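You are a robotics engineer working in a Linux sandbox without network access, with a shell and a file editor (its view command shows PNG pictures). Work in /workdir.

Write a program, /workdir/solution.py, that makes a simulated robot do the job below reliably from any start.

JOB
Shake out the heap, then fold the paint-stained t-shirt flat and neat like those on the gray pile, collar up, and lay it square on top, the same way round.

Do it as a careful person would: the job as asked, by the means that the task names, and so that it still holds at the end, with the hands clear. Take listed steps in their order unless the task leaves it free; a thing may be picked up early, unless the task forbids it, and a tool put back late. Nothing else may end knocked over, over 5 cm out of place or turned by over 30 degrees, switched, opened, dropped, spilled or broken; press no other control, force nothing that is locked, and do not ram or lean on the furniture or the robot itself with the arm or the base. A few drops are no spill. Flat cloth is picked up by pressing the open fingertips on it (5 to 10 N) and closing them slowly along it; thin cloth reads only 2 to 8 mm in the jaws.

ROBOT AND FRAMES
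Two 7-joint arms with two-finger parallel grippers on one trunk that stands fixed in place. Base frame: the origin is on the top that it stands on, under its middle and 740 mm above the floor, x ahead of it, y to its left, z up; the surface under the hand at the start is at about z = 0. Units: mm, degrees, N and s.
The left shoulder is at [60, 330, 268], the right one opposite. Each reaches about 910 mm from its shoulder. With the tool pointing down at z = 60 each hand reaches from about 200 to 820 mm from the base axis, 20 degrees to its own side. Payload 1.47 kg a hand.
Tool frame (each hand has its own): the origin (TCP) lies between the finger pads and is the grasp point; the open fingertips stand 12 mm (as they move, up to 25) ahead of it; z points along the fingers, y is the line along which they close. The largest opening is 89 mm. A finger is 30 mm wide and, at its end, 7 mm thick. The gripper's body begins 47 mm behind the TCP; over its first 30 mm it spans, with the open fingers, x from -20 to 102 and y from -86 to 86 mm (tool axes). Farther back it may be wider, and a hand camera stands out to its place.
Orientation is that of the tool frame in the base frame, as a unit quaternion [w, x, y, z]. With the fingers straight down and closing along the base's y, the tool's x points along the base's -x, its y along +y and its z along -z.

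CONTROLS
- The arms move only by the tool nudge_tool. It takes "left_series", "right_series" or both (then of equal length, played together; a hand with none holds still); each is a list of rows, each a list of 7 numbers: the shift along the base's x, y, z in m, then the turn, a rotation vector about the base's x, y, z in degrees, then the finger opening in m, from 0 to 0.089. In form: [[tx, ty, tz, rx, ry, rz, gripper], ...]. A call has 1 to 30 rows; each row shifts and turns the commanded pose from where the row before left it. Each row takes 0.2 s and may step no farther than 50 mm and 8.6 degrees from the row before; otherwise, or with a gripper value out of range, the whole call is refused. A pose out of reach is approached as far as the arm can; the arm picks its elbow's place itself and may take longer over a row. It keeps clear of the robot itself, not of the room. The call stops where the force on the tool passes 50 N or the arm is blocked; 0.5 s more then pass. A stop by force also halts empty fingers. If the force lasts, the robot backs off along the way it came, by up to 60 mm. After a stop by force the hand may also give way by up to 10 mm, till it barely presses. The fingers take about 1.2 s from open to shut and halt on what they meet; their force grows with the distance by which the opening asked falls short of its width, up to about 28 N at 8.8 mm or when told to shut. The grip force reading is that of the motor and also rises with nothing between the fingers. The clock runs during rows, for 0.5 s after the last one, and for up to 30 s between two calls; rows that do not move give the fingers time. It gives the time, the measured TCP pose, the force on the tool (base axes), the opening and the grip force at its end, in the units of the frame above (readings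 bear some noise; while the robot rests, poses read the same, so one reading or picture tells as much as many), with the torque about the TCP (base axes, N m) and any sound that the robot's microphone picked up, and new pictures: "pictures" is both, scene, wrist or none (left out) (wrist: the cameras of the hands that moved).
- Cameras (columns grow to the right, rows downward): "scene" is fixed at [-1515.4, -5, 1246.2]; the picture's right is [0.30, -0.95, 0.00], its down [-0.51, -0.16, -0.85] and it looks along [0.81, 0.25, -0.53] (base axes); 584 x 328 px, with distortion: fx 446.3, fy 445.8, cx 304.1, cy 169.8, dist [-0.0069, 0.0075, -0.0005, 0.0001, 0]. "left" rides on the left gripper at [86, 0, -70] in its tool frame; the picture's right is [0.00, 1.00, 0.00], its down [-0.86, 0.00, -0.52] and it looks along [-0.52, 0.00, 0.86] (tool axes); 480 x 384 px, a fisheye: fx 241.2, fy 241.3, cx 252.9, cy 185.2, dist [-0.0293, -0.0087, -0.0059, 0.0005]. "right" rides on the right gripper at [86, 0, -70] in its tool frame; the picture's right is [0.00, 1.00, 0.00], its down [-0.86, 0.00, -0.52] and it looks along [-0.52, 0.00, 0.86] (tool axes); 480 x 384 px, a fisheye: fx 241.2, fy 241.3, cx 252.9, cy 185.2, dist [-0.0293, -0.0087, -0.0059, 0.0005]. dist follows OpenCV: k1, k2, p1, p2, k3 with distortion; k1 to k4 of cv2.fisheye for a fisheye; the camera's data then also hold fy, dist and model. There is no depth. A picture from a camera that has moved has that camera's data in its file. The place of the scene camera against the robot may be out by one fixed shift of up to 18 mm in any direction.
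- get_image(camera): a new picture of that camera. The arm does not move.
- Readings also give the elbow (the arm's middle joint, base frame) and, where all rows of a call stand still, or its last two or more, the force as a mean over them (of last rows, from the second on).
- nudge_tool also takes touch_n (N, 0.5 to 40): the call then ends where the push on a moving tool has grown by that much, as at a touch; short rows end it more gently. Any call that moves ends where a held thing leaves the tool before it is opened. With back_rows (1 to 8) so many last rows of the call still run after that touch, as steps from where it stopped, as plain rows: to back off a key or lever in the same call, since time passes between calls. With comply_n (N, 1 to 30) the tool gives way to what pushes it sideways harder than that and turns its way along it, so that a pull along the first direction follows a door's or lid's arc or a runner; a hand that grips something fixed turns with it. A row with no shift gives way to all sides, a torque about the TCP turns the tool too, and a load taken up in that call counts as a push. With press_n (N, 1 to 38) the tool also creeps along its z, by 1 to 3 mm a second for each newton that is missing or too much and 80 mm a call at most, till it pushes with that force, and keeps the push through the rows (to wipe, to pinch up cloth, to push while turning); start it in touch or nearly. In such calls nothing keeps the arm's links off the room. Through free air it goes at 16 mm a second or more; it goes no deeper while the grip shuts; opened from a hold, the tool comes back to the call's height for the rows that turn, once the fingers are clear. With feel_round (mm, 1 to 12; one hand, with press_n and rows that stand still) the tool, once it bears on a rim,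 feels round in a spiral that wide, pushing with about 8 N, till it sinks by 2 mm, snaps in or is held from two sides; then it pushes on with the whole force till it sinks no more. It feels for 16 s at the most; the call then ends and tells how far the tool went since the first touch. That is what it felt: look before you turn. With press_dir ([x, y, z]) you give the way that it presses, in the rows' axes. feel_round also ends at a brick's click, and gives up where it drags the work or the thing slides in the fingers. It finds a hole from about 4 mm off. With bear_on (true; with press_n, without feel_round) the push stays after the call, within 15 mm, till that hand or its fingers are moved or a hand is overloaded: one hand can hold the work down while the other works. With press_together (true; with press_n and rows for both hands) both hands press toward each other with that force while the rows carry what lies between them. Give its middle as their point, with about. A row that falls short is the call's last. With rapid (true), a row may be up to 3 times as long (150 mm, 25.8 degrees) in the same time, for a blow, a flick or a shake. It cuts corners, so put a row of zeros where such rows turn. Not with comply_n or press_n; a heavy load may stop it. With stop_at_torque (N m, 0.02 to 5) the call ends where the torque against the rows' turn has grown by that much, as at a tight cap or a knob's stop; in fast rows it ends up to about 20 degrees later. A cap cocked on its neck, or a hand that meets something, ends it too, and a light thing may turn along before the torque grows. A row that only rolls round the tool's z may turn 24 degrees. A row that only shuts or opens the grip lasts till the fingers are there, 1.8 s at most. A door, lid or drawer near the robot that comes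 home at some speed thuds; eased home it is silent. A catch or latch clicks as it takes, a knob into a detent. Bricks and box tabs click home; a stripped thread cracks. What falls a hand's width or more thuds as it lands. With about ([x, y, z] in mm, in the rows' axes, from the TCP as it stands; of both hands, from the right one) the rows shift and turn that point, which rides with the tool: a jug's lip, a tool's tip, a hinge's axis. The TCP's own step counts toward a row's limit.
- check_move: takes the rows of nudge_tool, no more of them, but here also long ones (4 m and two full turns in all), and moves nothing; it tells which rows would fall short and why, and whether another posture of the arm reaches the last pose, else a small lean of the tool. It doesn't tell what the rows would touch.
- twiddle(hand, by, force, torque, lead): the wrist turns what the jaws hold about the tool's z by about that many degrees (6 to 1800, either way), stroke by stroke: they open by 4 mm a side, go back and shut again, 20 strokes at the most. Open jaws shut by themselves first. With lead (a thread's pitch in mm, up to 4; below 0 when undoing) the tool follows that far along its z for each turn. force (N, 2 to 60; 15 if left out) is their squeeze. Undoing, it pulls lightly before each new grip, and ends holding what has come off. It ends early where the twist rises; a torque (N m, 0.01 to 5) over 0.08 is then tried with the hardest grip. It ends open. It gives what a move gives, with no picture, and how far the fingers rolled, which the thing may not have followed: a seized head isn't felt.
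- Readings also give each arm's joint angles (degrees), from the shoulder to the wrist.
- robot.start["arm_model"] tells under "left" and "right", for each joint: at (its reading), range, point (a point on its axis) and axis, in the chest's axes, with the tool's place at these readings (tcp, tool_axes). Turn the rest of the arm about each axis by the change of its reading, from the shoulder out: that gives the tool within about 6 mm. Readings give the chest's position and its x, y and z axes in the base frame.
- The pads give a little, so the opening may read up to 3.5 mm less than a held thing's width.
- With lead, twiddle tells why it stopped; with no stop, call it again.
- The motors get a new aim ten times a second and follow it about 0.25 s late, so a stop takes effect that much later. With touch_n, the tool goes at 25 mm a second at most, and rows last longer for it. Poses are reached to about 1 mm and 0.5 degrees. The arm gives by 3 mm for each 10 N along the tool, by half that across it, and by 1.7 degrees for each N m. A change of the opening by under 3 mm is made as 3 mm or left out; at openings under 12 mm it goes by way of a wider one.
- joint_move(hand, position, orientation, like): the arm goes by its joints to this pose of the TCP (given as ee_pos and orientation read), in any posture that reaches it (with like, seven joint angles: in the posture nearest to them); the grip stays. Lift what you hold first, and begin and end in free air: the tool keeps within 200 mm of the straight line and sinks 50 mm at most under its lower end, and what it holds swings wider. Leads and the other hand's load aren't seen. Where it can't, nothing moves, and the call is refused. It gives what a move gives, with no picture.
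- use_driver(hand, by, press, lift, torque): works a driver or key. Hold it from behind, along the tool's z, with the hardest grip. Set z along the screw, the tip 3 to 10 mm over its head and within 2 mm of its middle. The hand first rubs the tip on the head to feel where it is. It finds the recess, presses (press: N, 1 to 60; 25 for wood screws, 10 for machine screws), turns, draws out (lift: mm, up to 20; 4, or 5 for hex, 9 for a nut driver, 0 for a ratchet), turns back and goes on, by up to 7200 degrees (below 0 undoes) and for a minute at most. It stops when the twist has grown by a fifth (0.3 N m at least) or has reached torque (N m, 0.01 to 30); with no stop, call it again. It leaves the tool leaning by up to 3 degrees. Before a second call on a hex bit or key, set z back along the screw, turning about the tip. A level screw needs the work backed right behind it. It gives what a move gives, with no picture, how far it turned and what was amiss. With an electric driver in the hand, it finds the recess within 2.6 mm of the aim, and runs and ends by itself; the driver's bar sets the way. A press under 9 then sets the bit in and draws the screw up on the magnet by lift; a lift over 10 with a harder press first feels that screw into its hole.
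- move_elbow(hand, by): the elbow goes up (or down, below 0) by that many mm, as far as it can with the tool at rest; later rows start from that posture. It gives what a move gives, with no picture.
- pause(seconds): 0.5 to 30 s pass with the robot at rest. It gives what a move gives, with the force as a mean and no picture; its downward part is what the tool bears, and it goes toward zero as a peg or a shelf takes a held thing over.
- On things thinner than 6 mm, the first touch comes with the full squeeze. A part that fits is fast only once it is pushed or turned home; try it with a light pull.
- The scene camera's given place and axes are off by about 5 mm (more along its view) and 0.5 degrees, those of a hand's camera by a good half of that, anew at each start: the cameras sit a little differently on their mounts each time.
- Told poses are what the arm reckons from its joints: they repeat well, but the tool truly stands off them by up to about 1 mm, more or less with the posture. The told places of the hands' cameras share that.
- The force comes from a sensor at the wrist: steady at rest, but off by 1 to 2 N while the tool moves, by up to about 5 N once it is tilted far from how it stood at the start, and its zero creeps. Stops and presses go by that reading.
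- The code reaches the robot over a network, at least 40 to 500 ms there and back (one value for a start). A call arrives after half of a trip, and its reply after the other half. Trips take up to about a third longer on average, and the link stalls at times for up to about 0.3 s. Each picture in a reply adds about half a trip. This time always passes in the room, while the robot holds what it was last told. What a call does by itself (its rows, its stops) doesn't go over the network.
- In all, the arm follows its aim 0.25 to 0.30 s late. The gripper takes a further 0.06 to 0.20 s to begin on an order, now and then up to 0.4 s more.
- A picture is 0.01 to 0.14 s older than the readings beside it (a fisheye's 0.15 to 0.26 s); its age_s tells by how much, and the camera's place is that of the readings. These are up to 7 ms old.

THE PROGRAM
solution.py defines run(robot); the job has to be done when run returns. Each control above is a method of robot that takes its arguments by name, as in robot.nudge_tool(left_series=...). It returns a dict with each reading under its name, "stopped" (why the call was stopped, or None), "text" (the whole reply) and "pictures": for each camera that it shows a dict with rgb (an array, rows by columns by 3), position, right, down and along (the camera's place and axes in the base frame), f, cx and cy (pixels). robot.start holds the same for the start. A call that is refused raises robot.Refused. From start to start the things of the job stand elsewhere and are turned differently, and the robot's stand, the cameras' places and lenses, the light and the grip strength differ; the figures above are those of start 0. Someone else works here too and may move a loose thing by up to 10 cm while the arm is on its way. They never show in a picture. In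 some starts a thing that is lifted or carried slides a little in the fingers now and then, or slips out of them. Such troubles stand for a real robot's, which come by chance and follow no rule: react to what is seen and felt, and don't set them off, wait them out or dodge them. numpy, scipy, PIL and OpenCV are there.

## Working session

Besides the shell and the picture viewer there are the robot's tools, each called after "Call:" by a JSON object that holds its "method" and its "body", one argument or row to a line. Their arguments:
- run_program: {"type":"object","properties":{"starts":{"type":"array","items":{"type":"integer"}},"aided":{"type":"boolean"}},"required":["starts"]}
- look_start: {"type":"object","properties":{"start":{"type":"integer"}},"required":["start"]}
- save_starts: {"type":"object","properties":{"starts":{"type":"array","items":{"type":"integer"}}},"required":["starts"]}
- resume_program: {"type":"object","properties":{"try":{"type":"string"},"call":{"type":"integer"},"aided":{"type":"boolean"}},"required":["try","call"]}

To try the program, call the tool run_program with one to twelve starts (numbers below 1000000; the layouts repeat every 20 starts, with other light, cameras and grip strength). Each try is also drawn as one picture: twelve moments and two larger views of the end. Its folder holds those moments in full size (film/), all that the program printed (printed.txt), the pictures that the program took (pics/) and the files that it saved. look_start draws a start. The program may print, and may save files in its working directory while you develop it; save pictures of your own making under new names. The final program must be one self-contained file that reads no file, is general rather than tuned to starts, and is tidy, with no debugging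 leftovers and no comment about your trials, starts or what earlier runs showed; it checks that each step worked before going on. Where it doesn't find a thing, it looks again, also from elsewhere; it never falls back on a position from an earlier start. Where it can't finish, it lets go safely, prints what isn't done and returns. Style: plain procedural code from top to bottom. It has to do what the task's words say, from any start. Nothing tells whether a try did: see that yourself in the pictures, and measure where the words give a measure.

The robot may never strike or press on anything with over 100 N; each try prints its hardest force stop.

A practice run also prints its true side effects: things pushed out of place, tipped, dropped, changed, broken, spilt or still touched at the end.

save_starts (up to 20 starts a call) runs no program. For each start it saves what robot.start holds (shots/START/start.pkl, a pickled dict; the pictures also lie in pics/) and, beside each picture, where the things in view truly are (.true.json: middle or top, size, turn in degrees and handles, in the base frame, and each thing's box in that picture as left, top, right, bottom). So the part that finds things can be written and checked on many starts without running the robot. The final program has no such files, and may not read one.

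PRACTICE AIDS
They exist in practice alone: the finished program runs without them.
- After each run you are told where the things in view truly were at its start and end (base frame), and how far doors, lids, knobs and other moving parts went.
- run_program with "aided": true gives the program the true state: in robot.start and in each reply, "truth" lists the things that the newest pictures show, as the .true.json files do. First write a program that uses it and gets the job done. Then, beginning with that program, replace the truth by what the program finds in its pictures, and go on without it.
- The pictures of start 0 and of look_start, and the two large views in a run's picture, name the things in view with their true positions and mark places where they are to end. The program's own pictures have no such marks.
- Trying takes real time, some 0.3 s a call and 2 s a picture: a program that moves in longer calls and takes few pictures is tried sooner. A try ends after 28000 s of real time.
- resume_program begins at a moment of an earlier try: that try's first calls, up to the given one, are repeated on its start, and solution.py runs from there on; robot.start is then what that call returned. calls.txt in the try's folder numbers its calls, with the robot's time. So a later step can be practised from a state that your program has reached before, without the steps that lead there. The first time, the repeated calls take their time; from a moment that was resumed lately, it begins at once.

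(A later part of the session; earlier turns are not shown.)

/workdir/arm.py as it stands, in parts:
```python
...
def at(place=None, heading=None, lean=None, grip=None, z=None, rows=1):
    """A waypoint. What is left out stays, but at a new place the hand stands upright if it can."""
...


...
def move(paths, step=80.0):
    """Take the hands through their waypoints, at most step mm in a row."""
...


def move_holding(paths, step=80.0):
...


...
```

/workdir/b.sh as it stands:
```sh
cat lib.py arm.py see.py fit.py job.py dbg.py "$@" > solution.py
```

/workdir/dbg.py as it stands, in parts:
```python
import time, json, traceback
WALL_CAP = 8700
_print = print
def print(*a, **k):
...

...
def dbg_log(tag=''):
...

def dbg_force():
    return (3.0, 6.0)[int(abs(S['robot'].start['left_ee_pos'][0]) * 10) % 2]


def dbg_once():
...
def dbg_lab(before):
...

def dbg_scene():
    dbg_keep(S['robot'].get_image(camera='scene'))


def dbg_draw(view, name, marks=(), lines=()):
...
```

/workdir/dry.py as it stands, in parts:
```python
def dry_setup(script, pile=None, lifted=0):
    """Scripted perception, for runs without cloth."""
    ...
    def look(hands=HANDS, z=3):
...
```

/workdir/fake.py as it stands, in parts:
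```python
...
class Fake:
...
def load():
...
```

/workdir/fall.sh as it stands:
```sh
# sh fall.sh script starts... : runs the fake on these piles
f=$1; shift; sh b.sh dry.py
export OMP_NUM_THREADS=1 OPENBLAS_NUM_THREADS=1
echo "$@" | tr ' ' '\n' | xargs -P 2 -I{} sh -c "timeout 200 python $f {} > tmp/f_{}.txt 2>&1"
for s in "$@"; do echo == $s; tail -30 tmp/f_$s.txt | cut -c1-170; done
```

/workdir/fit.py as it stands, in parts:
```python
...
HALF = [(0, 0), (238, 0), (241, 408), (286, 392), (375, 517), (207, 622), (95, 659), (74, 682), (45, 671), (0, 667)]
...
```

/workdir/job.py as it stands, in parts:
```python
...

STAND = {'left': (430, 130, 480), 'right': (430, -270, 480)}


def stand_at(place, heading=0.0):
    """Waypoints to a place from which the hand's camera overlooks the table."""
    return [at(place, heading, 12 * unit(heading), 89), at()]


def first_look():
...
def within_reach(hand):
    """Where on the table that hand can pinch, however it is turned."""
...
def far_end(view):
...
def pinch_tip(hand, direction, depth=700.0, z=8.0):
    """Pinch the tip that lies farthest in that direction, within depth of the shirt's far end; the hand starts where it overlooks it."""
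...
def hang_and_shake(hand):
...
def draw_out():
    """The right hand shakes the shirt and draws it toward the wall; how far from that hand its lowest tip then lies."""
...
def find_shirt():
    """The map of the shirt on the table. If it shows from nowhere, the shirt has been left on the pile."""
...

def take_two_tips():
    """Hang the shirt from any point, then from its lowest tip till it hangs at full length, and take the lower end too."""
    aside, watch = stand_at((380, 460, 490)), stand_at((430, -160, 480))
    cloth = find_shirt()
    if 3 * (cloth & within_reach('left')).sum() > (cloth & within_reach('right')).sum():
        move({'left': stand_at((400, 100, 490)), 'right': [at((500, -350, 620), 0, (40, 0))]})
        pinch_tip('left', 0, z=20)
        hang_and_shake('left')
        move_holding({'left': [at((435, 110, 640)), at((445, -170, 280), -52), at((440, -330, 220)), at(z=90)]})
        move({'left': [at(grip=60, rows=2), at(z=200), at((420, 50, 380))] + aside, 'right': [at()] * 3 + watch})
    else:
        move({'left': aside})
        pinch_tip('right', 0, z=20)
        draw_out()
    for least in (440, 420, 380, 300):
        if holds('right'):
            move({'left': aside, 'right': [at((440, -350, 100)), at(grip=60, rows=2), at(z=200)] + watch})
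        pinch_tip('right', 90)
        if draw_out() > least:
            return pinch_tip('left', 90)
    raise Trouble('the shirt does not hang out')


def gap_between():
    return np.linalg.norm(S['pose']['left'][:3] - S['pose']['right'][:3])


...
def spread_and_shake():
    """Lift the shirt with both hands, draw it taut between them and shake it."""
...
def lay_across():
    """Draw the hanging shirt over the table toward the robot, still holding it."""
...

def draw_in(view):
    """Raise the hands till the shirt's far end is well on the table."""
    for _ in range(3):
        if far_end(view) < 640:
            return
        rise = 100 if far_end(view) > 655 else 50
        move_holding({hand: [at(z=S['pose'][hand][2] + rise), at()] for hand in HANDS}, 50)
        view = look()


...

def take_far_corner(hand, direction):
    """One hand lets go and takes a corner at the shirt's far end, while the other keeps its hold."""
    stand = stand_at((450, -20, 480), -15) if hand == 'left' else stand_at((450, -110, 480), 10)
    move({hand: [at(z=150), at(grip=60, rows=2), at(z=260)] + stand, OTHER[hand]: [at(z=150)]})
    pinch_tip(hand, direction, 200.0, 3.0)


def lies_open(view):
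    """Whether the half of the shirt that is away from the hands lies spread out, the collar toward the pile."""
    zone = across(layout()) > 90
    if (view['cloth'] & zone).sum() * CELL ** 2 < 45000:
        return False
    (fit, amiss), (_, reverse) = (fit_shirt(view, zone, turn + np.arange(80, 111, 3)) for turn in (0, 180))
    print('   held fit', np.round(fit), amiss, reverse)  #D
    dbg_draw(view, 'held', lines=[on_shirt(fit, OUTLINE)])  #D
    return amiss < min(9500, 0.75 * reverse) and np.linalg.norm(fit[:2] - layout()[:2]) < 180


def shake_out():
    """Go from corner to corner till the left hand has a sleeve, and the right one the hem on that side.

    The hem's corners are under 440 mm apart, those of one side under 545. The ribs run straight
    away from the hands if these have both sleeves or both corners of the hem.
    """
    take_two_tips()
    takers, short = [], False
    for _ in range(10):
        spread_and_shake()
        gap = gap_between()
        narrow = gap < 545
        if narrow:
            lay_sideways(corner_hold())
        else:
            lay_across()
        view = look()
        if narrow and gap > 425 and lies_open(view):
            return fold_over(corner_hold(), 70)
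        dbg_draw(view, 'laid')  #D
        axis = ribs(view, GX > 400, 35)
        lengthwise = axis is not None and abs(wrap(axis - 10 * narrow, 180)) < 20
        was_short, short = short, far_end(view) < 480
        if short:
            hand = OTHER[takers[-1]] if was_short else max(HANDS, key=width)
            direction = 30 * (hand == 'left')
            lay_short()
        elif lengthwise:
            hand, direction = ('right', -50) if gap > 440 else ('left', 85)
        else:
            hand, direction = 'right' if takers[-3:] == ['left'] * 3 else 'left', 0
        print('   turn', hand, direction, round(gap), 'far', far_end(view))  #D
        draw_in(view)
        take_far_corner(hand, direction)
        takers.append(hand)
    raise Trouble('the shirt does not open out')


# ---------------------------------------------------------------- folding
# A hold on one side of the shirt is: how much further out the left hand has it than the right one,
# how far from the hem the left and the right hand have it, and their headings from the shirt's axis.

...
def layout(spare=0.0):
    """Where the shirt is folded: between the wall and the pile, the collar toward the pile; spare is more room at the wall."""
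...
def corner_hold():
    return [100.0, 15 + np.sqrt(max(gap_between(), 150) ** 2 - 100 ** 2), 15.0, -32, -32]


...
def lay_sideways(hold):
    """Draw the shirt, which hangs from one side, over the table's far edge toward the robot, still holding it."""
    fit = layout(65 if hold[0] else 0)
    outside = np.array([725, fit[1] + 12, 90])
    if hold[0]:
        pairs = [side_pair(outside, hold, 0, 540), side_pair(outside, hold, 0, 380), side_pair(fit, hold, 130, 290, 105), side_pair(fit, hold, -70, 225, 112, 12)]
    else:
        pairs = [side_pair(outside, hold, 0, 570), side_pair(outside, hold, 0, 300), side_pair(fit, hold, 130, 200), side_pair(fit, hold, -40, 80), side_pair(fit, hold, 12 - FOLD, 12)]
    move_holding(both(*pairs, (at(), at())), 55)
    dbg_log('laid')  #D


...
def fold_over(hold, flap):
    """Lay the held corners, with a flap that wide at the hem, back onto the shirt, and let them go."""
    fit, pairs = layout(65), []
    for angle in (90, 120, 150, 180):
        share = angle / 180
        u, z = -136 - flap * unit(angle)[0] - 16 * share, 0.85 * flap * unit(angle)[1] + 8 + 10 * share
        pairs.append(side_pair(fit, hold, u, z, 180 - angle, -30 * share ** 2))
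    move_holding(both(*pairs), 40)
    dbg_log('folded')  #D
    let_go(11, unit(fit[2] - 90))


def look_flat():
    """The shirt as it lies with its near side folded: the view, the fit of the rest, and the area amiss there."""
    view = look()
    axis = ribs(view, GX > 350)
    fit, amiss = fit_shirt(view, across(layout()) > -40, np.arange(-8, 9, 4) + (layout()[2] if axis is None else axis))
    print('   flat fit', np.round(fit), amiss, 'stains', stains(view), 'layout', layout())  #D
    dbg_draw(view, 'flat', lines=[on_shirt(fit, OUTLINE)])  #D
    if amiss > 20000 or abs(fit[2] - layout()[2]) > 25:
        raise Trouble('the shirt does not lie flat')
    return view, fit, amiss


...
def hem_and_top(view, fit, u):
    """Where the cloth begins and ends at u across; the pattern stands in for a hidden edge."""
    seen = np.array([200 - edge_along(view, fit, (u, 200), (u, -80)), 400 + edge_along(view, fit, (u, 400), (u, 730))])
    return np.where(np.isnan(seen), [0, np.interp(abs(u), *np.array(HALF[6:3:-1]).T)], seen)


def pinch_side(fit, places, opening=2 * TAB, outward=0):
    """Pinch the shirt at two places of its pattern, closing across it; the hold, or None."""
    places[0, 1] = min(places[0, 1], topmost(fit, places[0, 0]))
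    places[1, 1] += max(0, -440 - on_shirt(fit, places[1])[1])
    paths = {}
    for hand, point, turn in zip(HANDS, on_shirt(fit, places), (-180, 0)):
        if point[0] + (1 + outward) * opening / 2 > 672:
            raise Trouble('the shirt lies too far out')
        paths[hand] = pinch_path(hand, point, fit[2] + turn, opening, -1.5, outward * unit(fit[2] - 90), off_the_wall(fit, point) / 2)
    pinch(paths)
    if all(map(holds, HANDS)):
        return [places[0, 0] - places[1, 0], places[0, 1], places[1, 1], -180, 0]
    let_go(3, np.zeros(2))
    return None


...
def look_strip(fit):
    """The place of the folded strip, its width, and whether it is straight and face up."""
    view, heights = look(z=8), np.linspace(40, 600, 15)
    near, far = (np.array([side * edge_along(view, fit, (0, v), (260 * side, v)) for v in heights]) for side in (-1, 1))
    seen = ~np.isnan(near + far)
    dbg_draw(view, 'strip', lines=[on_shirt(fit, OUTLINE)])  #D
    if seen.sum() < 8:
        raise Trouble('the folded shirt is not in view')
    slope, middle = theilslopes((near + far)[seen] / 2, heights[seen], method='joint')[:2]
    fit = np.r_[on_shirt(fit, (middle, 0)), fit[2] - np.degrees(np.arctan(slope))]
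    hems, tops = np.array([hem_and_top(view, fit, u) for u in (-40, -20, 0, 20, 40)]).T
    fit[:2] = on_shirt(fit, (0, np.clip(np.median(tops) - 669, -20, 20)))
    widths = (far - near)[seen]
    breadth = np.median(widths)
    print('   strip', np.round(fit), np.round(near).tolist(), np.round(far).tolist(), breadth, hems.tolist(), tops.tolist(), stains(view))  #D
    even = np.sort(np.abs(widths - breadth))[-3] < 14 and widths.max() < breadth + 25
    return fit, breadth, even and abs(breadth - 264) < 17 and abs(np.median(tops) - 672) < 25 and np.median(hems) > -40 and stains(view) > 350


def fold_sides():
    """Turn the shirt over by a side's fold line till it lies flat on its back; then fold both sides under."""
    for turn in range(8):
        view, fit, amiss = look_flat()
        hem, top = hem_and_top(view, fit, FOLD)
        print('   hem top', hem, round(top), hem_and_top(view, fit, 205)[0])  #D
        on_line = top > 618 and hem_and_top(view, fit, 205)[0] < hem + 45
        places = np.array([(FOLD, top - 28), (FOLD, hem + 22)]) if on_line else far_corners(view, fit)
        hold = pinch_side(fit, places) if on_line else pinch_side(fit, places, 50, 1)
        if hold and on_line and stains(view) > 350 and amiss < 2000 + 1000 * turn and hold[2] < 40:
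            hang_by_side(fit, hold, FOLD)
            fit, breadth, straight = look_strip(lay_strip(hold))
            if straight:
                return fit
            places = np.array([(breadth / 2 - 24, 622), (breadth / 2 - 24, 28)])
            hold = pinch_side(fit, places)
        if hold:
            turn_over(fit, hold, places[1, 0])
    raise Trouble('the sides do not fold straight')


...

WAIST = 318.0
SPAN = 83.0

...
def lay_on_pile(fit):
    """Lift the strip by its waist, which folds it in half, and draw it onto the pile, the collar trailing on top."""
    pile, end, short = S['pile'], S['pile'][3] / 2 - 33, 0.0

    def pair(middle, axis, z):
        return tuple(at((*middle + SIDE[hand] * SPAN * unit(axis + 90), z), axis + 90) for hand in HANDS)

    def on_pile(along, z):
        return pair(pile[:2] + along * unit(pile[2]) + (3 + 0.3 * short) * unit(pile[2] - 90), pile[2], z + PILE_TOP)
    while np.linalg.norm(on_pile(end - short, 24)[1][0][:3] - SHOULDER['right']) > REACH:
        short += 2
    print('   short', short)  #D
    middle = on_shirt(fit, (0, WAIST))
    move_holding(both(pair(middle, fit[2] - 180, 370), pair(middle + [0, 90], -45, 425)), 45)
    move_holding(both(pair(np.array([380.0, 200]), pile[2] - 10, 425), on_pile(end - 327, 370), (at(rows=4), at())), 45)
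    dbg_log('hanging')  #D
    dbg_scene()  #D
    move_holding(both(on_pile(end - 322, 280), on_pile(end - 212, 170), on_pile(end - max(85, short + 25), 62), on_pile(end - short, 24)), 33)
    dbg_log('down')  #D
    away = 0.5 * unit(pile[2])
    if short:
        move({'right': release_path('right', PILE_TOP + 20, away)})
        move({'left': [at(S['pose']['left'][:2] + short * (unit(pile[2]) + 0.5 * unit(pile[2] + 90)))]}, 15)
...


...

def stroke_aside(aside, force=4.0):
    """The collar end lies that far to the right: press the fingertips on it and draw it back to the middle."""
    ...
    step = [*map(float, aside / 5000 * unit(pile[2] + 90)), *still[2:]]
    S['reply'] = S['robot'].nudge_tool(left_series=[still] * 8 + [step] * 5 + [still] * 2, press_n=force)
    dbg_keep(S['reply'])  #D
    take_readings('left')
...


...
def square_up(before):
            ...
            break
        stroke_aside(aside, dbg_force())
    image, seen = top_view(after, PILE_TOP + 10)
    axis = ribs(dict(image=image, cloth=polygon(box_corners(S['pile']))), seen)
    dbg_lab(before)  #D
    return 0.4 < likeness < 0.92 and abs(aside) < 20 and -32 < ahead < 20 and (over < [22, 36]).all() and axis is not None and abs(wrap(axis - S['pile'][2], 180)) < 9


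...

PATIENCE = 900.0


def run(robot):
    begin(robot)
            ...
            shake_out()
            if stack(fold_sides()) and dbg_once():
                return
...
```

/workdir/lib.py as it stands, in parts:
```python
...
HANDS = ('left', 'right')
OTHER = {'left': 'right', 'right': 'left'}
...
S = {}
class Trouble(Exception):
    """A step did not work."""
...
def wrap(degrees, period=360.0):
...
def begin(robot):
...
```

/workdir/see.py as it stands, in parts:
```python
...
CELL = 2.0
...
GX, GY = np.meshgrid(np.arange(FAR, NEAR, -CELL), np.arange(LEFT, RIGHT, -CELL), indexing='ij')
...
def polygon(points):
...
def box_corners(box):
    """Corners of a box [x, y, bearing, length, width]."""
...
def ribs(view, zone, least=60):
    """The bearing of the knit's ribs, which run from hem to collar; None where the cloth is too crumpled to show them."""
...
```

```bash
cd /workdir; python - <<'E'
s=open('job.py').read()
def rep(a,b):
    global s
    assert s.count(a)==1,(s.count(a),a)
    s=s.replace(a,b)

# shake-out
a=s.index('def take_two_tips():'); b=s.index('def gap_between():')
s=s[:a]+'''def stand_aside():
    return stand_at((380, 460, 490))


def stand_by():
    return stand_at((430, -160, 480))


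def drop(z=150):
    return [at(z=z), at(grip=60, rows=2), at(z=z + 110)]


def take_other_end():
    move({'left': stand_aside(), 'right': [at((440, -350, 100)), at(grip=60, rows=2), at(z=200)] + stand_by()})
    pinch_tip('right', 90)


def take_heap():
    """Hang the shirt from any point, lay it out and take the tip that hung lowest with the right hand."""
    cloth = find_shirt()
    if 3 * (cloth & within_reach('left')).sum() > (cloth & within_reach('right')).sum():
        move({'left': stand_at((400, 100, 490)), 'right': [at((500, -350, 620), 0, (40, 0))]})
        pinch_tip('left', 0, z=20)
        hang_and_shake('left')
        move_holding({'left': [at((435, 110, 640)), at((445, -170, 280), -52), at((440, -330, 220))]})
        move({'left': drop(90) + [at((420, 50, 380))] + stand_aside(), 'right': [at()] * 4 + stand_by()})
        pinch_tip('right', 90)
    else:
        move({'left': stand_aside()})
        pinch_tip('right', 0, z=20)
        draw_out()
        take_other_end()


def hang_out():
    """The right hand changes ends till the shirt hangs at full length; then the left one takes the lower end."""
    for least in (440, 420, 380, 300):
        if draw_out() > least:
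            return pinch_tip('left', 90)
        take_other_end()
    raise Trouble('the shirt does not hang out')


'''+s[b:]
a=s.index('def take_far_corner('); b=s.index('def lies_open(')
s=s[:a]+'''def take_far_corner(hand, direction):
    """One hand lets go and takes a corner at the shirt's far end, while the other keeps its hold."""
    stand = stand_at((450, -20, 480), -15) if hand == 'left' else stand_at((450, -110, 480), 10)
    move({hand: drop() + stand, OTHER[hand]: [at(z=150)]})
    pinch_tip(hand, direction, 200.0, 3.0)


def hang_anew(by_far_corner):
    """Hang the shirt from the right hand alone, by the hold that it has or by the far corner."""
    move({'left': drop() + stand_aside(), 'right': drop() + stand_by() if by_far_corner else [at(z=150)]})
    if by_far_corner:
        pinch_tip('right', 0, 200.0, 3.0)
    hang_out()


'''+s[b:]
a=s.index('def shake_out():'); b=s.index('# ---------------------------------------------------------------- folding')
s=s[:a]+'''def shake_out():
    """Go from corner to corner till the left hand has a sleeve, and the right one the hem on that side.

    The hem's corners are 360 to 440 mm apart, those of one side under 545, opposite ones about 720.
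    The ribs run straight away from the hands if these have both sleeves or both corners of the hem.
    """
    take_heap()
    hang_out()
    kept = 0
    for _ in range(10):
        spread_and_shake()
        gap = gap_between()
        narrow = gap < 545
        if narrow:
            lay_sideways(corner_hold())
        else:
            lay_across()
        view = look()
        if narrow and gap > 425 and lies_open(view):
            return fold_over(corner_hold(), 70)
        dbg_draw(view, 'laid')  #D
        check_time()
        axis = ribs(view, GX > 400, 35)
        lengthwise = axis is not None and abs(wrap(axis - 10 * narrow, 180)) < 20
        tangled = far_end(view) < 425 or gap < 350 or (kept > 2 and gap < 700 and not (lengthwise and gap > 440))
        print('   turn', 'tangled' if tangled else 'length' if lengthwise else 'left', round(gap), 'far', far_end(view))  #D
        kept = 0 if tangled or (lengthwise and gap > 440) else kept + 1
        if tangled:
            bring_end_in(view)
            hang_anew(True)
        elif lengthwise and gap <= 440:
            hang_anew(False)
        else:
            bring_end_in(view)
            take_far_corner(*(('right', -50) if lengthwise else ('left', 0)))
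    raise Trouble('the shirt does not open out')


'''+s[b:]
a=s.index('def draw_in(view):'); b=s.index('def take_far_corner(')
s=s[:a]+'''def bring_end_in(view):
    """Lay a short shirt anew from lower down, so that its far end comes free; draw a long one well onto the table."""
    if far_end(view) < 425:
        return move_holding({hand: [at((x, S['pose'][hand][1], z)) for x, z in ((640, 420), (450, 140))] for hand in HANDS}, 65)
    for _ in range(3):
        if far_end(view) < 640:
            return
        rise = 100 if far_end(view) > 655 else 50
        move_holding({hand: [at(z=S['pose'][hand][2] + rise), at()] for hand in HANDS}, 50)
        view = look()


'''+s[b:]
rep('''STAND = {'left': (430, 130, 480), 'right': (430, -270, 480)}
''','''STAND = {'left': (430, 130, 480), 'right': (430, -270, 480)}
PATIENCE = 620.0


def check_time(grace=0.0):
    if S['reply']['t'] > PATIENCE + grace:
        raise Trouble('time is up')
''')
rep('''PATIENCE = 900.0


''','')
# room at the wall as part of a hold
rep('''# how far from the hem the left and the right hand have it, and their headings from the shirt's axis.''',
    '''# how far from the hem the left and the right hand have it, their headings from the shirt's axis,
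# and the room that it needs to spare at the wall.''')
rep('15.0, -32, -32]','15.0, -32, -32, 65]')
rep("fit = layout(65 if hold[0] else 0)","fit = layout(hold[5])")
rep("fit, pairs = layout(65), []","fit, pairs = layout(hold[5]), []")
rep("places[1, 1], -180, 0]","places[1, 1], -180, 0, 35 * outward]")
# flat look
rep('''def look_flat():
    """The shirt as it lies with its near side folded: the view, the fit of the rest, and the area amiss there."""
    view = look()
''','''def look_flat(most_amiss):
    """The shirt as it lies with its near side folded: the view, the fit of the rest, and the area amiss there."""
    view = look()
    if view['cloth'].sum() * CELL ** 2 < 80000:
        raise Trouble('the shirt does not lie open')
''')
rep("if amiss > 20000 or abs(fit[2] - layout()[2]) > 25:","if amiss > most_amiss or abs(fit[2] - layout()[2]) > 25 or fit[0] < layout()[0] - 175:")
rep("        view, fit, amiss = look_flat()\n","        check_time(70)\n        view, fit, amiss = look_flat(14000 if turn else 20000)\n")
rep("np.array(HALF[6:3:-1]).T","np.array(HALF[:3:-1]).T")
rep("np.clip(np.median(tops) - 669, -20, 20)","np.clip(np.median(tops) - 670, -20, 20)")
# stacking
rep("WAIST = 318.0\nSPAN = 83.0","WAIST = 311.0\nSPAN = 89.0")
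rep("S['pile'][3] / 2 - 33","S['pile'][3] / 2 - 27")
rep("(3 + 0.3 * short)","(2 + 0.5 * short)")
rep("on_pile(end - 327, 370)","on_pile(end - 333, 370)")
rep("on_pile(end - 322, 280), on_pile(end - 212, 170)","on_pile(end - 328, 286), on_pile(end - 212, 170)")
rep("def stroke_aside(aside, force=4.0):","def stroke_aside(aside):")
rep("press_n=force)","press_n=4.0)")
rep("stroke_aside(aside, dbg_force())","stroke_aside(aside)")
rep("    dbg_lab(before)  #D\n","")
rep("cloth=polygon(box_corners(S['pile']))), seen)","cloth=polygon(box_corners(S['pile']))), seen, 35)")
rep("(over < [22, 36]).all()","(over < [24, 38]).all()")
rep(" and dbg_once():",":")
rep("    dbg_log('hanging')  #D\n    dbg_scene()  #D\n","    dbg_log('hanging')  #D\n")
open('job.py','w').write(s)
E
sed -n '/^def shake_out/,/^# ---.*folding/p' job.py; cat dry.py
```

```text
def shake_out():
    """Go from corner to corner till the left hand has a sleeve, and the right one the hem on that side.

    The hem's corners are 360 to 440 mm apart, those of one side under 545, opposite ones about 720.
    The ribs run straight away from the hands if these have both sleeves or both corners of the hem.
    """
    take_heap()
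    hang_out()
    kept = 0
    for _ in range(10):
        spread_and_shake()
        gap = gap_between()
        narrow = gap < 545
        if narrow:
            lay_sideways(corner_hold())
        else:
            lay_across()
        view = look()
        if narrow and gap > 425 and lies_open(view):
            return fold_over(corner_hold(), 70)
        dbg_draw(view, 'laid')  #D
        check_time()
        axis = ribs(view, GX > 400, 35)
        lengthwise = axis is not None and abs(wrap(axis - 10 * narrow, 180)) < 20
        tangled = far_end(view) < 425 or gap < 350 or (kept > 2 and gap < 700 and not (lengthwise and gap > 440))
        print('   turn', 'tangled' if tangled else 'length' if lengthwise else 'left', round(gap), 'far', far_end(view))  #D
        kept = 0 if tangled or (lengthwise and gap > 440) else kept + 1
        if tangled:
            bring_end_in(view)
            hang_anew(True)
        elif lengthwise and gap <= 440:
            hang_anew(False)
        else:
            bring_end_in(view)
            take_far_corner(*(('right', -50) if lengthwise else ('left', 0)))
    raise Trouble('the shirt does not open out')


# ---------------------------------------------------------------- folding


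def dry_setup(script, pile=None, lifted=0):
    """Scripted perception, for runs without cloth."""
    global width, look, holds, ribs, fit_shirt, stains, dbg_draw, dbg_scene, dbg_end, pinch_path, find_pile, shot, tip_of, collar_offset, overhang, top_view
    real_tip, real_pinch = tip_of, pinch_path
    it = {k: iter(v) for k, v in script.items()}
    def look(hands=HANDS, z=3):
        fit = layout() - [26, 0, 0] if z != 8 else np.array([458, max(layout()[1], -462), 94])
        cloth = polygon(on_shirt(fit, [(-132, 0), (132, 0), (132, 650), (74, 682), (0, 667), (-74, 682), (-132, 650)]))
        if z != 8: cloth = polygon(on_shirt(fit, OUTLINE))
        return dict(cloth=cloth, known=TABLE, image=np.zeros(GX.shape + (3,), np.float32))
    def tip_of(hand, cloth, direction, inset):
        p = np.array(next(it['tips']), float)
        return real_tip(hand, polygon([p, p - 150 * unit(direction + 35), p - 150 * unit(direction - 35)]), direction, inset)
    holds = lambda hand: True
    offs = iter([28, -14, 3, 25, -20, 0, 0, 0])
    collar_offset = lambda a, b: (next(offs), -8, 0.6)
    overhang = lambda a, b: np.zeros(2)
    top_view = lambda a, z=0: (None, None)
    real_width = width
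    width = lambda hand: max(3.5 + 3 * ('thin' in S), real_width(hand))
    ribs = lambda view, zone, least=0: next(it['ribs'])
    fit_shirt = lambda view, zone, angles: (layout() - [26, 0, 0], 0 if abs(angles[0] - 100) < 60 else 9000)
    faces = iter([0] * 2 + [900] * 99)
    stains = lambda view: next(faces)
    dbg_draw = dbg_scene = lambda *a, **k: None
    dbg_end = lambda: dbg_log('done')
    def pinch_path(hand, point, heading, opening=60.0, level=0.0, *a, **k):
        return real_pinch(hand, point, heading, opening, level + (lifted if np.hypot(point[0] - 230, point[1] - 40) < 200 else 0), *a, **k)
    if pile is not None:
        find_pile, shot = (lambda pic: np.array(pile, float)), (lambda hand: None)
        S['pile'] = np.array(pile, float)
```

```bash
cd /workdir; python - <<'E'
s=open('job.py').read()
a=s.index("        tangled = far_end(view) < 425 or gap < 350 or"); b=s.index("    raise Trouble('the shirt does not open out')")
s=s[:a]+'''        tangled = far_end(view) < SHORT or gap < 350
        print('   turn', 'tangled' if tangled else 'length' if lengthwise else 'left', kept, round(gap), 'far', far_end(view))  #D
        bring_end_in(view)
        kept += 1
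        if lengthwise and gap > 440 and not tangled:
            take_far_corner('right', -50)
            kept = 0
        elif tangled or (kept > 3 and gap < 700):
            hang_anew(by_far_corner=True)
            kept = 0
        elif lengthwise:
            hang_anew(by_far_corner=False)
        else:
            take_far_corner('left', 0)
'''+s[b:]
s=s.replace("    if far_end(view) < 425:\n","    if far_end(view) < SHORT:\n").replace("PATIENCE = 620.0\n","SHORT = 425.0\nPATIENCE = 620.0\n")
s=s.replace('''    The ribs run straight away from the hands if these have both sleeves or both corners of the hem.
''','''    The ribs run straight away from the hands if these have both sleeves or both corners of the hem.
    A hold that the right hand has kept for some rounds without success is given up.
''')
open('job.py','w').write(s)
d=open('dbg.py').read()
a=d.index('def dbg_force'); b=d.index('def dbg_scene')
open('dbg.py','w').write((d[:a]+d[b:]).replace('WALL_CAP = 8700','WALL_CAP = 5600'))
E
cat > f5.py <<'E'
import fake, numpy as np, sys, json
sol=fake.load(); S=sol.S; st=int(sys.argv[1])
F=fake.Fake(sol,st)
T=json.load(open('shots/%d/pics/000_scene.true.json'%st))['things']; t=max((t for t in T if 'folded' in t['name']),key=lambda t:t['centre'][2])
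sol.begin(F)
R=[(650,400,None),(650,600,3),(380,666,15),(320,520,None),(700,450,45),(480,620,130),(650,560,100),(480,666,90),(720,560,45),(500,666,90)]
sol.dry_setup(dict(tips=[(360,60),(440,130),(470,20), (600,45),(450,140), (590,-280), (470,100), (520,-200),(460,90), (450,-140),(620,-80),(560,-20),(620,100),(470,120),(560,-130)],ribs=[r[2] for r in R]),[*t['centre'][:2],t['yaw']-90,366,286])
sol.move({'left': sol.stand_at((400,330,490)), 'right': sol.stand_at((400, -100, 490))})
F.say=True if len(sys.argv)>2 else 2
sol.dbg_log=lambda t='':None
k=[-1]; n=[0]
def fe(v):
    n[0]+=1
    return R[k[0]][1] if k[0]>=0 and n[0]<8 else 600
sol.far_end=fe
sp=sol.spread_and_shake
def sp2(): k[0]+=1; F.taut=R[k[0]][0]-8; sp(); n[0]=0
sol.spread_and_shake=sp2
to=sol.tip_of
sol.lies_open=lambda v:k[0]==9
do=sol.draw_out
def do2(): do(); return 500
sol.draw_out=do2
if st%2: 
    sol.find_shirt=lambda: sol.polygon([(200,150),(400,150),(400,300),(200,300)])
else:
    sol.find_shirt=lambda: sol.polygon([(200,-150),(400,-150),(400,-300),(200,-300)])
sol.print=lambda *a,**k: print(*a) if 'swivel' not in str(a[0]) else None
sol.shake_out()
print('T',F.t)
E
sh fall.sh f5.py 2 13 10 7
```

```text
== 2
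[  2.04476953 -17.43272105  19.54117044  92.70416823   1.41918644
  92.56059791  21.51729428]
   unwind left [ 61.42853632 -48.72343041 -37.13725375  96.30964721 -35.79757675
 109.98475623  15.08581873]
[ 34.11068375 -36.16851881 -32.21360115  98.36578603 -19.72378916
 100.11703713  -0.55805128]
   drawn 634.0
   turn left 0 711 far 450
   unwind left [ 66.35088375  -2.10652398 -21.93085985  81.93308327  -4.76929219
  80.72457067  29.26616257]
[19.29168339 -2.14740414 23.52812924 81.95223756 -2.67088176 80.60138128
 27.9457398 ]
   turn left 1 476 far 620
   turn left 2 646 far 560
   unwind left [ 62.90073058  -2.05996217 -18.60829672  81.93401316  -4.60204725
  80.71563013  29.15990077]
[19.347892   -2.14231453 23.4749323  81.94918718 -2.67424677 80.60757399
 27.94615399]
   turn left 3 488 far 666
   unwind right [-34.53402211 -25.6410863   42.22916581  92.19656273  15.60286711
  94.7655064    9.56946427]
[  2.14346596 -17.42018634  19.47103042  92.70140825   1.38919851
  92.56185921  21.54288601]
   drawn 634.0
   unwind left [ 65.1364491  -16.63849536 -23.27555883  89.74897524 -11.01005195
  94.2555896   20.18924219]
[ 18.57929641 -15.32776516  11.70874238  90.01228626   0.96935449
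  93.18508435  10.35221391]
   turn left 0 737 far 560
T 330.3999999999998
== 13
[  2.05503195 -17.41351969  19.54500239  92.68035602   1.40868409
  92.55963359  21.53681218]
   unwind left [ 62.78545844 -49.39586464 -37.13930803  96.11095653 -36.63997235
 110.67906155  15.88357791]
[ 35.00051585 -36.43416479 -32.53623042  98.26556473 -20.1723002
 100.31682853  -0.12097442]
   drawn 634.0
   turn left 0 711 far 450
   unwind left [ 67.34769434  -2.06518484 -22.92009255  81.84165639  -4.78619762
  80.76407508  29.2636156 ]
[19.29123749 -2.08365481 23.54006956 81.85262315 -2.69957445 80.64175865
 27.94767692]
   turn left 1 476 far 620
   turn left 2 646 far 560
   unwind left [ 62.85734463  -2.00391207 -18.59289729  81.8421662   -4.57276025
  80.75252067  29.12787788]
[19.36330393 -2.07720796 23.47179388 81.84869644 -2.70376069 80.64958243
 27.94816135]
   turn left 3 488 far 666
   unwind right [-34.58276382 -25.62380915  42.27876702  92.16237084  15.60303754
  94.76516487   9.58135722]
[  2.15242157 -17.40118459  19.47575943  92.67765044   1.37913008
  92.56088881  21.5620301 ]
   drawn 634.0
   unwind left [ 65.13963065 -16.58140284 -23.30318022  89.67017734 -10.99047865
  94.2765129   20.15719818]
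[ 18.56534799 -15.26826203  11.72007492  89.92658529   0.95854868
  93.21088122  10.34673318]
   turn left 0 737 far 560
T 331.8999999999998
== 10
 17.79360999]
   turn tangled 0 322 far 520
   unwind right [-31.85183623 -24.64963819  40.95381512  92.27695981  14.22880901
  94.39065425  10.71902842]
[  2.42810833 -17.39511161  19.27355193  92.7019345    1.30654919
  92.56472633  21.61470865]
   drawn 666.0
   unwind left [ 63.04661847 -16.36183531 -21.78879631  89.71812571 -10.40035587
  94.16512873  19.69387544]
[ 18.57824108 -15.28593611  11.7161732   89.9451678    0.95286426
  93.21595662  10.37012851]
   turn left 0 711 far 450
   turn left 1 476 far 620
   turn left 2 647 far 560
   unwind left [ 79.3343952   -2.33740025 -34.38667199  81.85811974  -5.46648744
  80.80401727  29.71380833]
[19.06649731 -2.09763064 23.74489084 81.8853975  -2.66825518 80.65952608
 27.93471072]
   turn left 3 488 far 666
   unwind right [-29.42777185 -23.82645088  39.71708006  92.347845    13.05158134
  94.09497944  11.7050868 ]
[  2.60621517 -17.39569257  19.13775045  92.72878935   1.26143155
  92.54549299  21.65058758]
   drawn 666.0
   unwind left [ 59.43973993 -15.99548651 -19.17518329  89.75969428  -9.38595536
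  93.98764026  18.86428327]
[ 18.61639851 -15.28144785  11.68790619  89.94159469   0.94246727
  93.21831599  10.37863373]
   turn left 0 737 far 560
T 332.7999999999997
== 7
[ 44.53496864 -50.61428713 -22.57776706 104.1464934  -33.07846531
 106.38611762  17.19095246]
   drawn 660.0
   unwind left [ 66.67366613 -16.81605346 -24.37742736  89.70940235 -11.46868415
  94.35446575  20.55195259]
[ 18.58034334 -15.3093222   11.69365724  89.99153085   0.96155856
  93.19255664  10.34415562]
   turn left 0 711 far 450
   turn left 1 476 far 620
   unwind left [ 56.73637643  -1.99602539 -12.67307694  81.93179348  -4.31947675
  80.70515673  28.97182763]
[19.44348784 -2.12345503 23.36952308 81.93129319 -2.68023168 80.62401893
 27.9376031 ]
   turn left 2 646 far 560
   turn left 3 488 far 666
   unwind right [-29.66807131 -23.8866695   39.86351951  92.32253962  13.16127684
  94.12067212  11.63867015]
[  2.58766768 -17.37792858  19.16711492  92.70908104   1.26705379
  92.54529709  21.66799058]
   unwind left [ 75.69984084 -56.67402208 -35.40286691  94.64999825 -45.01732611
 118.53676956  23.87421193]
[ 43.82033985 -43.11919709 -31.89947219  99.86871344 -27.61538453
 103.16082507   8.12127493]
   drawn 660.0
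   unwind left [ 60.02715454 -16.07399253 -19.61132735  89.79305997  -9.5537924
  93.99789954  18.98652609]
[ 18.61307437 -15.30168624  11.67021728  89.98293703   0.95168059
  93.19835571  10.35216712]
   turn left 0 737 far 560
T 335.7999999999997
```

```bash
cd /workdir; grep -hE "<<<<|TIGHT|Error|REFUS|turn|^T" tmp/f_2.txt tmp/f_7.txt | cut -c1-190; grep -cE "<<<<|TIGHT" tmp/f_13.txt tmp/f_10.txt; sed -i 's/\[44.*//' f5.py; sh fall.sh f3.py 2 10 15 8 17 7 | grep -vE "^\[|^ *[0-9-]|unwind"
```

```text
   turn tangled 0 655 far 400
   turn length 0 665 far 600
   turn length 0 648 far 666
   turn tangled 0 322 far 520
   turn left 0 711 far 450
   turn left 1 476 far 620
   turn left 2 646 far 560
   turn left 3 488 far 666
   turn left 0 737 far 560
T 330.3999999999998
   turn tangled 0 655 far 400
   turn length 0 665 far 600
   turn length 0 648 far 666
   turn tangled 0 322 far 520
   turn left 0 711 far 450
   turn left 1 476 far 620
   turn left 2 646 far 560
   turn left 3 488 far 666
   turn left 0 737 far 560
T 335.7999999999997
tmp/f_13.txt:0
tmp/f_10.txt:0
== 2
t=28.6 rows=16 l [428, 130, 492] miss=0 v=11 r [428, -270, 492] miss=0 v=14 (5, 5) arms=215 wall=4 mast=115 base=102 cramp=238 j7=81   <<<<
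   swivel right -7 [ 5. 29.] joint j1 0
   short 0.0
square False
== 10
   swivel right -5 [ 9. 28.] joint j1 -7
   swivel right -6 [ 9. 30.] joint j1 -3
   short 68.0
t=71.3 rows=13 l [495, 38, 450] miss=0 v=8 r [373, -90, 450] miss=0 v=12 (4, 6) arms=4 wall=61 mast=233 base=164 cramp=281 j7=95   <<<<
square False
== 15
   swivel right -6 [ 8. 30.] joint j1 -2
   swivel right -5 [ 9. 27.] joint j1 -1
   short 34.0
t=71.3 rows=13 l [495, 38, 450] miss=0 v=7 r [373, -90, 450] miss=0 v=10 (4, 6) arms=4 wall=56 mast=238 base=164 cramp=281 j7=95   <<<<
square False
== 8
   swivel right -17 [ 9. 47.] joint j1 2
   short 0.0
t=68.3 rows=13 l [495, 38, 450] miss=0 v=8 r [373, -90, 450] miss=0 v=12 (4, 6) arms=4 wall=63 mast=231 base=164 cramp=281 j7=95   <<<<
square False
== 17
   short 0.0
t=66.8 rows=13 l [495, 38, 450] miss=0 v=8 r [373, -90, 450] miss=0 v=12 (4, 6) arms=4 wall=62 mast=232 base=164 cramp=281 j7=95   <<<<
square False
== 7
   swivel right -17 [ 6. 39.] joint j1 1
   short 32.0
t=68.5 rows=13 l [495, 34, 449] miss=0 v=7 r [373, -96, 450] miss=0 v=11 (4, 6) arms=8 wall=58 mast=235 base=160 cramp=277 j7=97   <<<<
square False
```

```bash
cd /workdir; python - <<'E'
import json,glob,os,cv2,numpy as np
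ims=[]
for d,c in (('025_start65',109),('025_start70',113),('025_start77',150),('025_start64',96)):
    d='runs/'+d; log=[json.loads(l) for l in open(d+'/log.jsonl')]
    ent=[e['call'] for e in log if e['call']>0 and e['shots']==['scene']]; F=[f for f in sorted(glob.glob(d+'/pics/*scene.png')) if not os.path.basename(f).startswith('000')]
    if len(F)>len(ent)+1: F=F[len(F)-len(ent):]
    k=int(np.argmin([abs(x-c) for x in ent])); im=cv2.imread(F[k]); e=[x for x in log if x['call']==ent[k]][0]
    b=[t for t in e['truth'] if 'paint' in t['name']][0]; print(ent[k],b)
    x,y=(b['box'][0]+b['box'][2])//2,(b['box'][1]+b['box'][3])//2
    ims.append(cv2.resize(im[y-45:y+45,x-60:x+60],None,fx=5,fy=5,interpolation=cv2.INTER_CUBIC))
cv2.imwrite('v/m.png',np.vstack([np.hstack(ims[:2]),np.hstack(ims[2:])]))
E
```

```text
109 {'name': 'paint-stained t-shirt', 'centre': [423.0, 458.0, 63.0], 'corners': [[238.0, 563.0, 68.0], [264.0, 326.0, 57.0], [597.0, 356.0, 80.0], [569.0, 597.0, 76.0]], 'top_z': 88.0, 'own_corners': [[302.0, 366.0, 54.0], [278.0, 564.0, 50.0], [308.0, 431.0, 58.0], [346.0, 428.0, 61.0]], 'lies_open': 0.27, 'neck': [241.0, 446.0, 49.0]}Traceback (most recent call last):
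  File "<stdin>", line 9, in <module>
KeyError: 'box'
```

View /workdir/v/m.png

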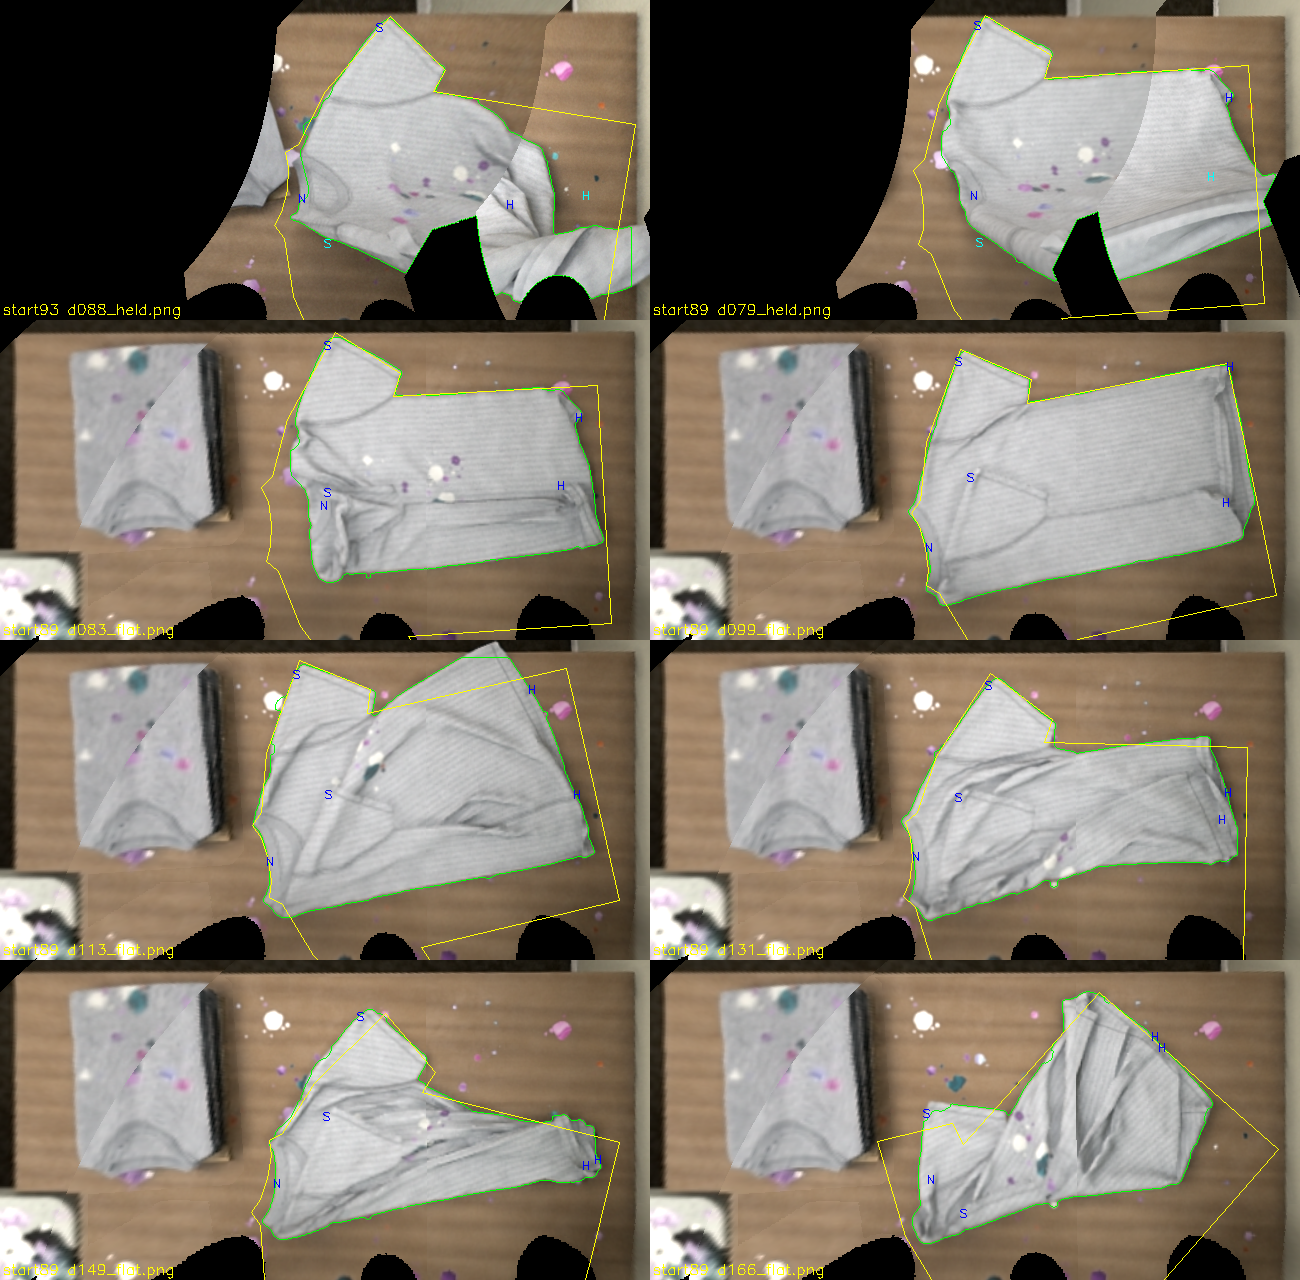

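```bash
cd /workdir; python - <<'E'
import json,glob,os,cv2,numpy as np
ims=[]
for d,c in (('025_start65',109),('025_start70',113),('025_start77',150),('025_start64',96)):
    d='runs/'+d; log=[json.loads(l) for l in open(d+'/log.jsonl')]
    ent=[e['call'] for e in log if e['call']>0 and e['shots']==['scene']]; F=[f for f in sorted(glob.glob(d+'/pics/*scene.png')) if not os.path.basename(f).startswith('000')]
    if len(F)>len(ent)+1: F=F[len(F)-len(ent):]
    k=int(np.argmin([abs(x-c) for x in ent])); im=cv2.imread(F[k]); e=[x for x in log if x['call']==ent[k]][0]
    b=[t for t in e['truth'] if 'paint' in t['name']][0]
    J=json.load(open(glob.glob(d+'/pics/000_scene.json')[0])); q=np.array(b['centre'])-J['position']
    x,y=[int(J['f']*(q@J[a])/(q@J['along'])+J[o]) for a,o in (('right','cx'),('down','cy'))]
    ims.append(cv2.resize(im[y-45:y+45,x-60:x+60],None,fx=5,fy=5,interpolation=cv2.INTER_CUBIC))
cv2.imwrite('v/m.png',np.vstack([np.hstack(ims[:2]),np.hstack(ims[2:])]))
E
```

```text
Traceback (most recent call last):
  File "<stdin>", line 12, in <module>
ValueError: all the input array dimensions except for the concatenation axis must match exactly, but along dimension 0, the array at index 0 has size 450 and the array at index 1 has size 420
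```

View /workdir/v/m.png

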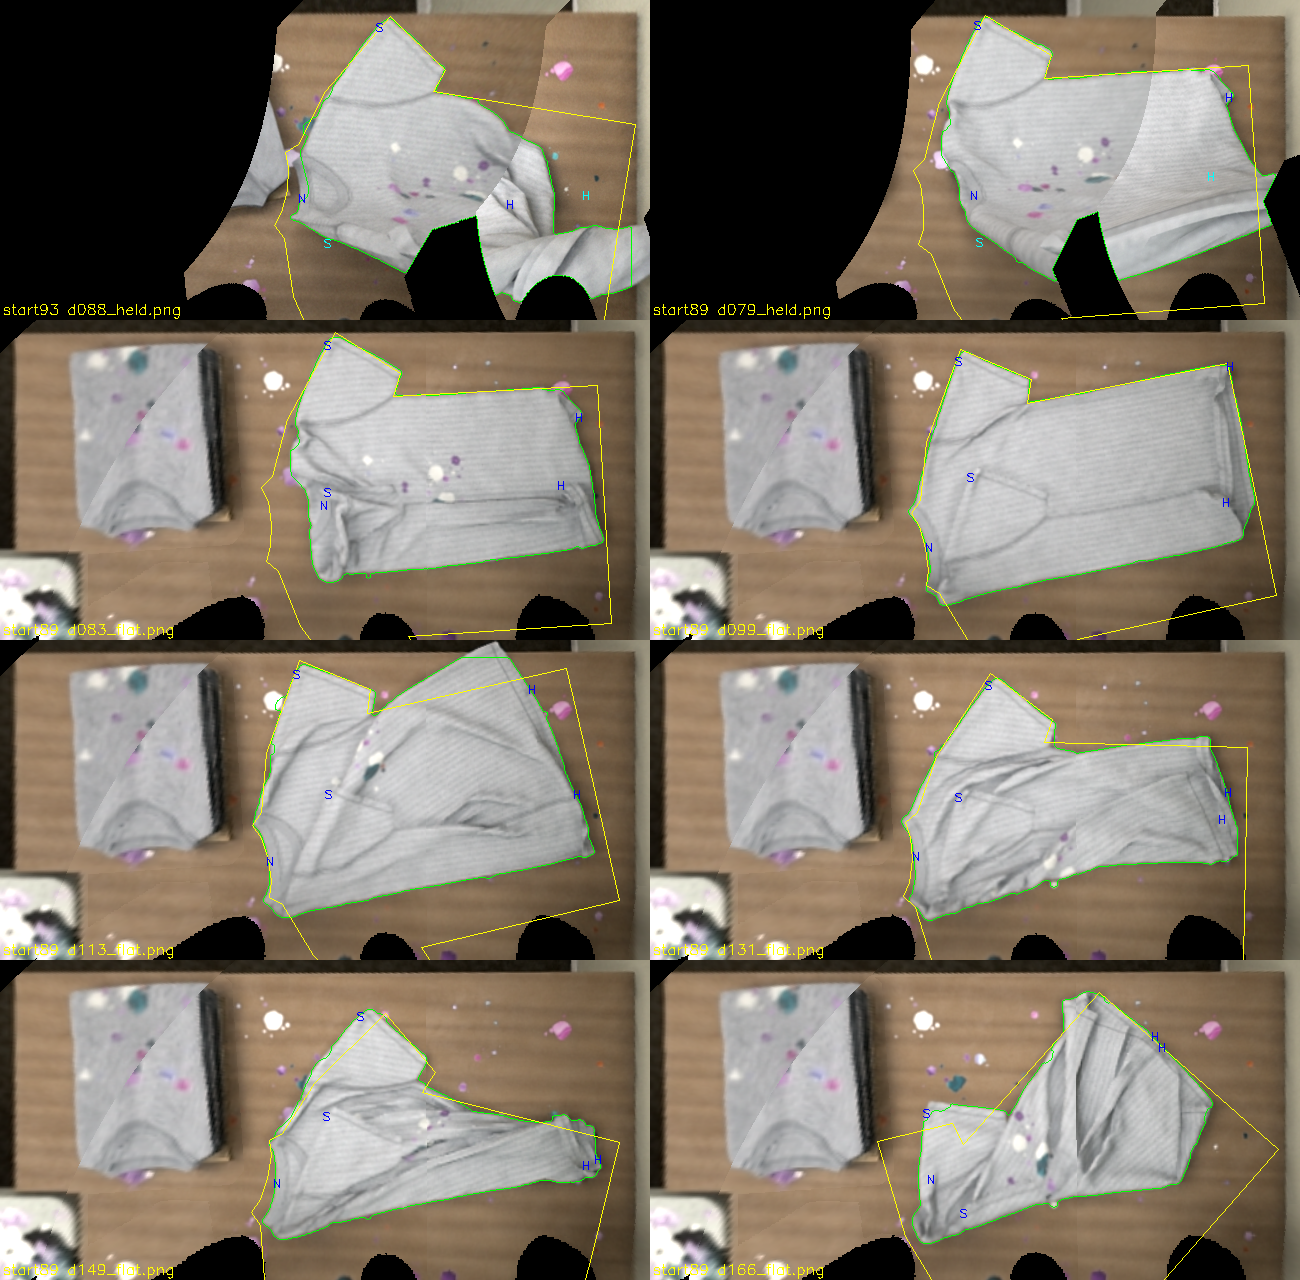

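```bash
cd /workdir; python - <<'E'
import json,glob,os,cv2,numpy as np
ims=[]
for d,c in (('025_start65',109),('025_start70',113),('025_start77',150),('025_start64',96)):
    d='runs/'+d; log=[json.loads(l) for l in open(d+'/log.jsonl')]
    ent=[e['call'] for e in log if e['call']>0 and e['shots']==['scene']]; F=[f for f in sorted(glob.glob(d+'/pics/*scene.png')) if not os.path.basename(f).startswith('000')]
    if len(F)>len(ent)+1: F=F[len(F)-len(ent):]
    k=int(np.argmin([abs(x-c) for x in ent])); im=cv2.imread(F[k]); e=[x for x in log if x['call']==ent[k]][0]
    b=[t for t in e['truth'] if 'paint' in t['name']][0]
    J=json.load(open(glob.glob(d+'/pics/000_scene.json')[0])); q=np.array(b['centre'])-J['position']
    x,y=[int(J['f']*(q@J[a])/(q@J['along'])+J[o]) for a,o in (('right','cx'),('down','cy'))]
    ims.append(cv2.resize(cv2.getRectSubPix(im,(110,80),(x,y)),None,fx=5,fy=5,interpolation=cv2.INTER_CUBIC))
cv2.imwrite('v/side.png',np.vstack([np.hstack(ims[:2]),np.hstack(ims[2:])])); print('ok')
E
```

```text
ok
```

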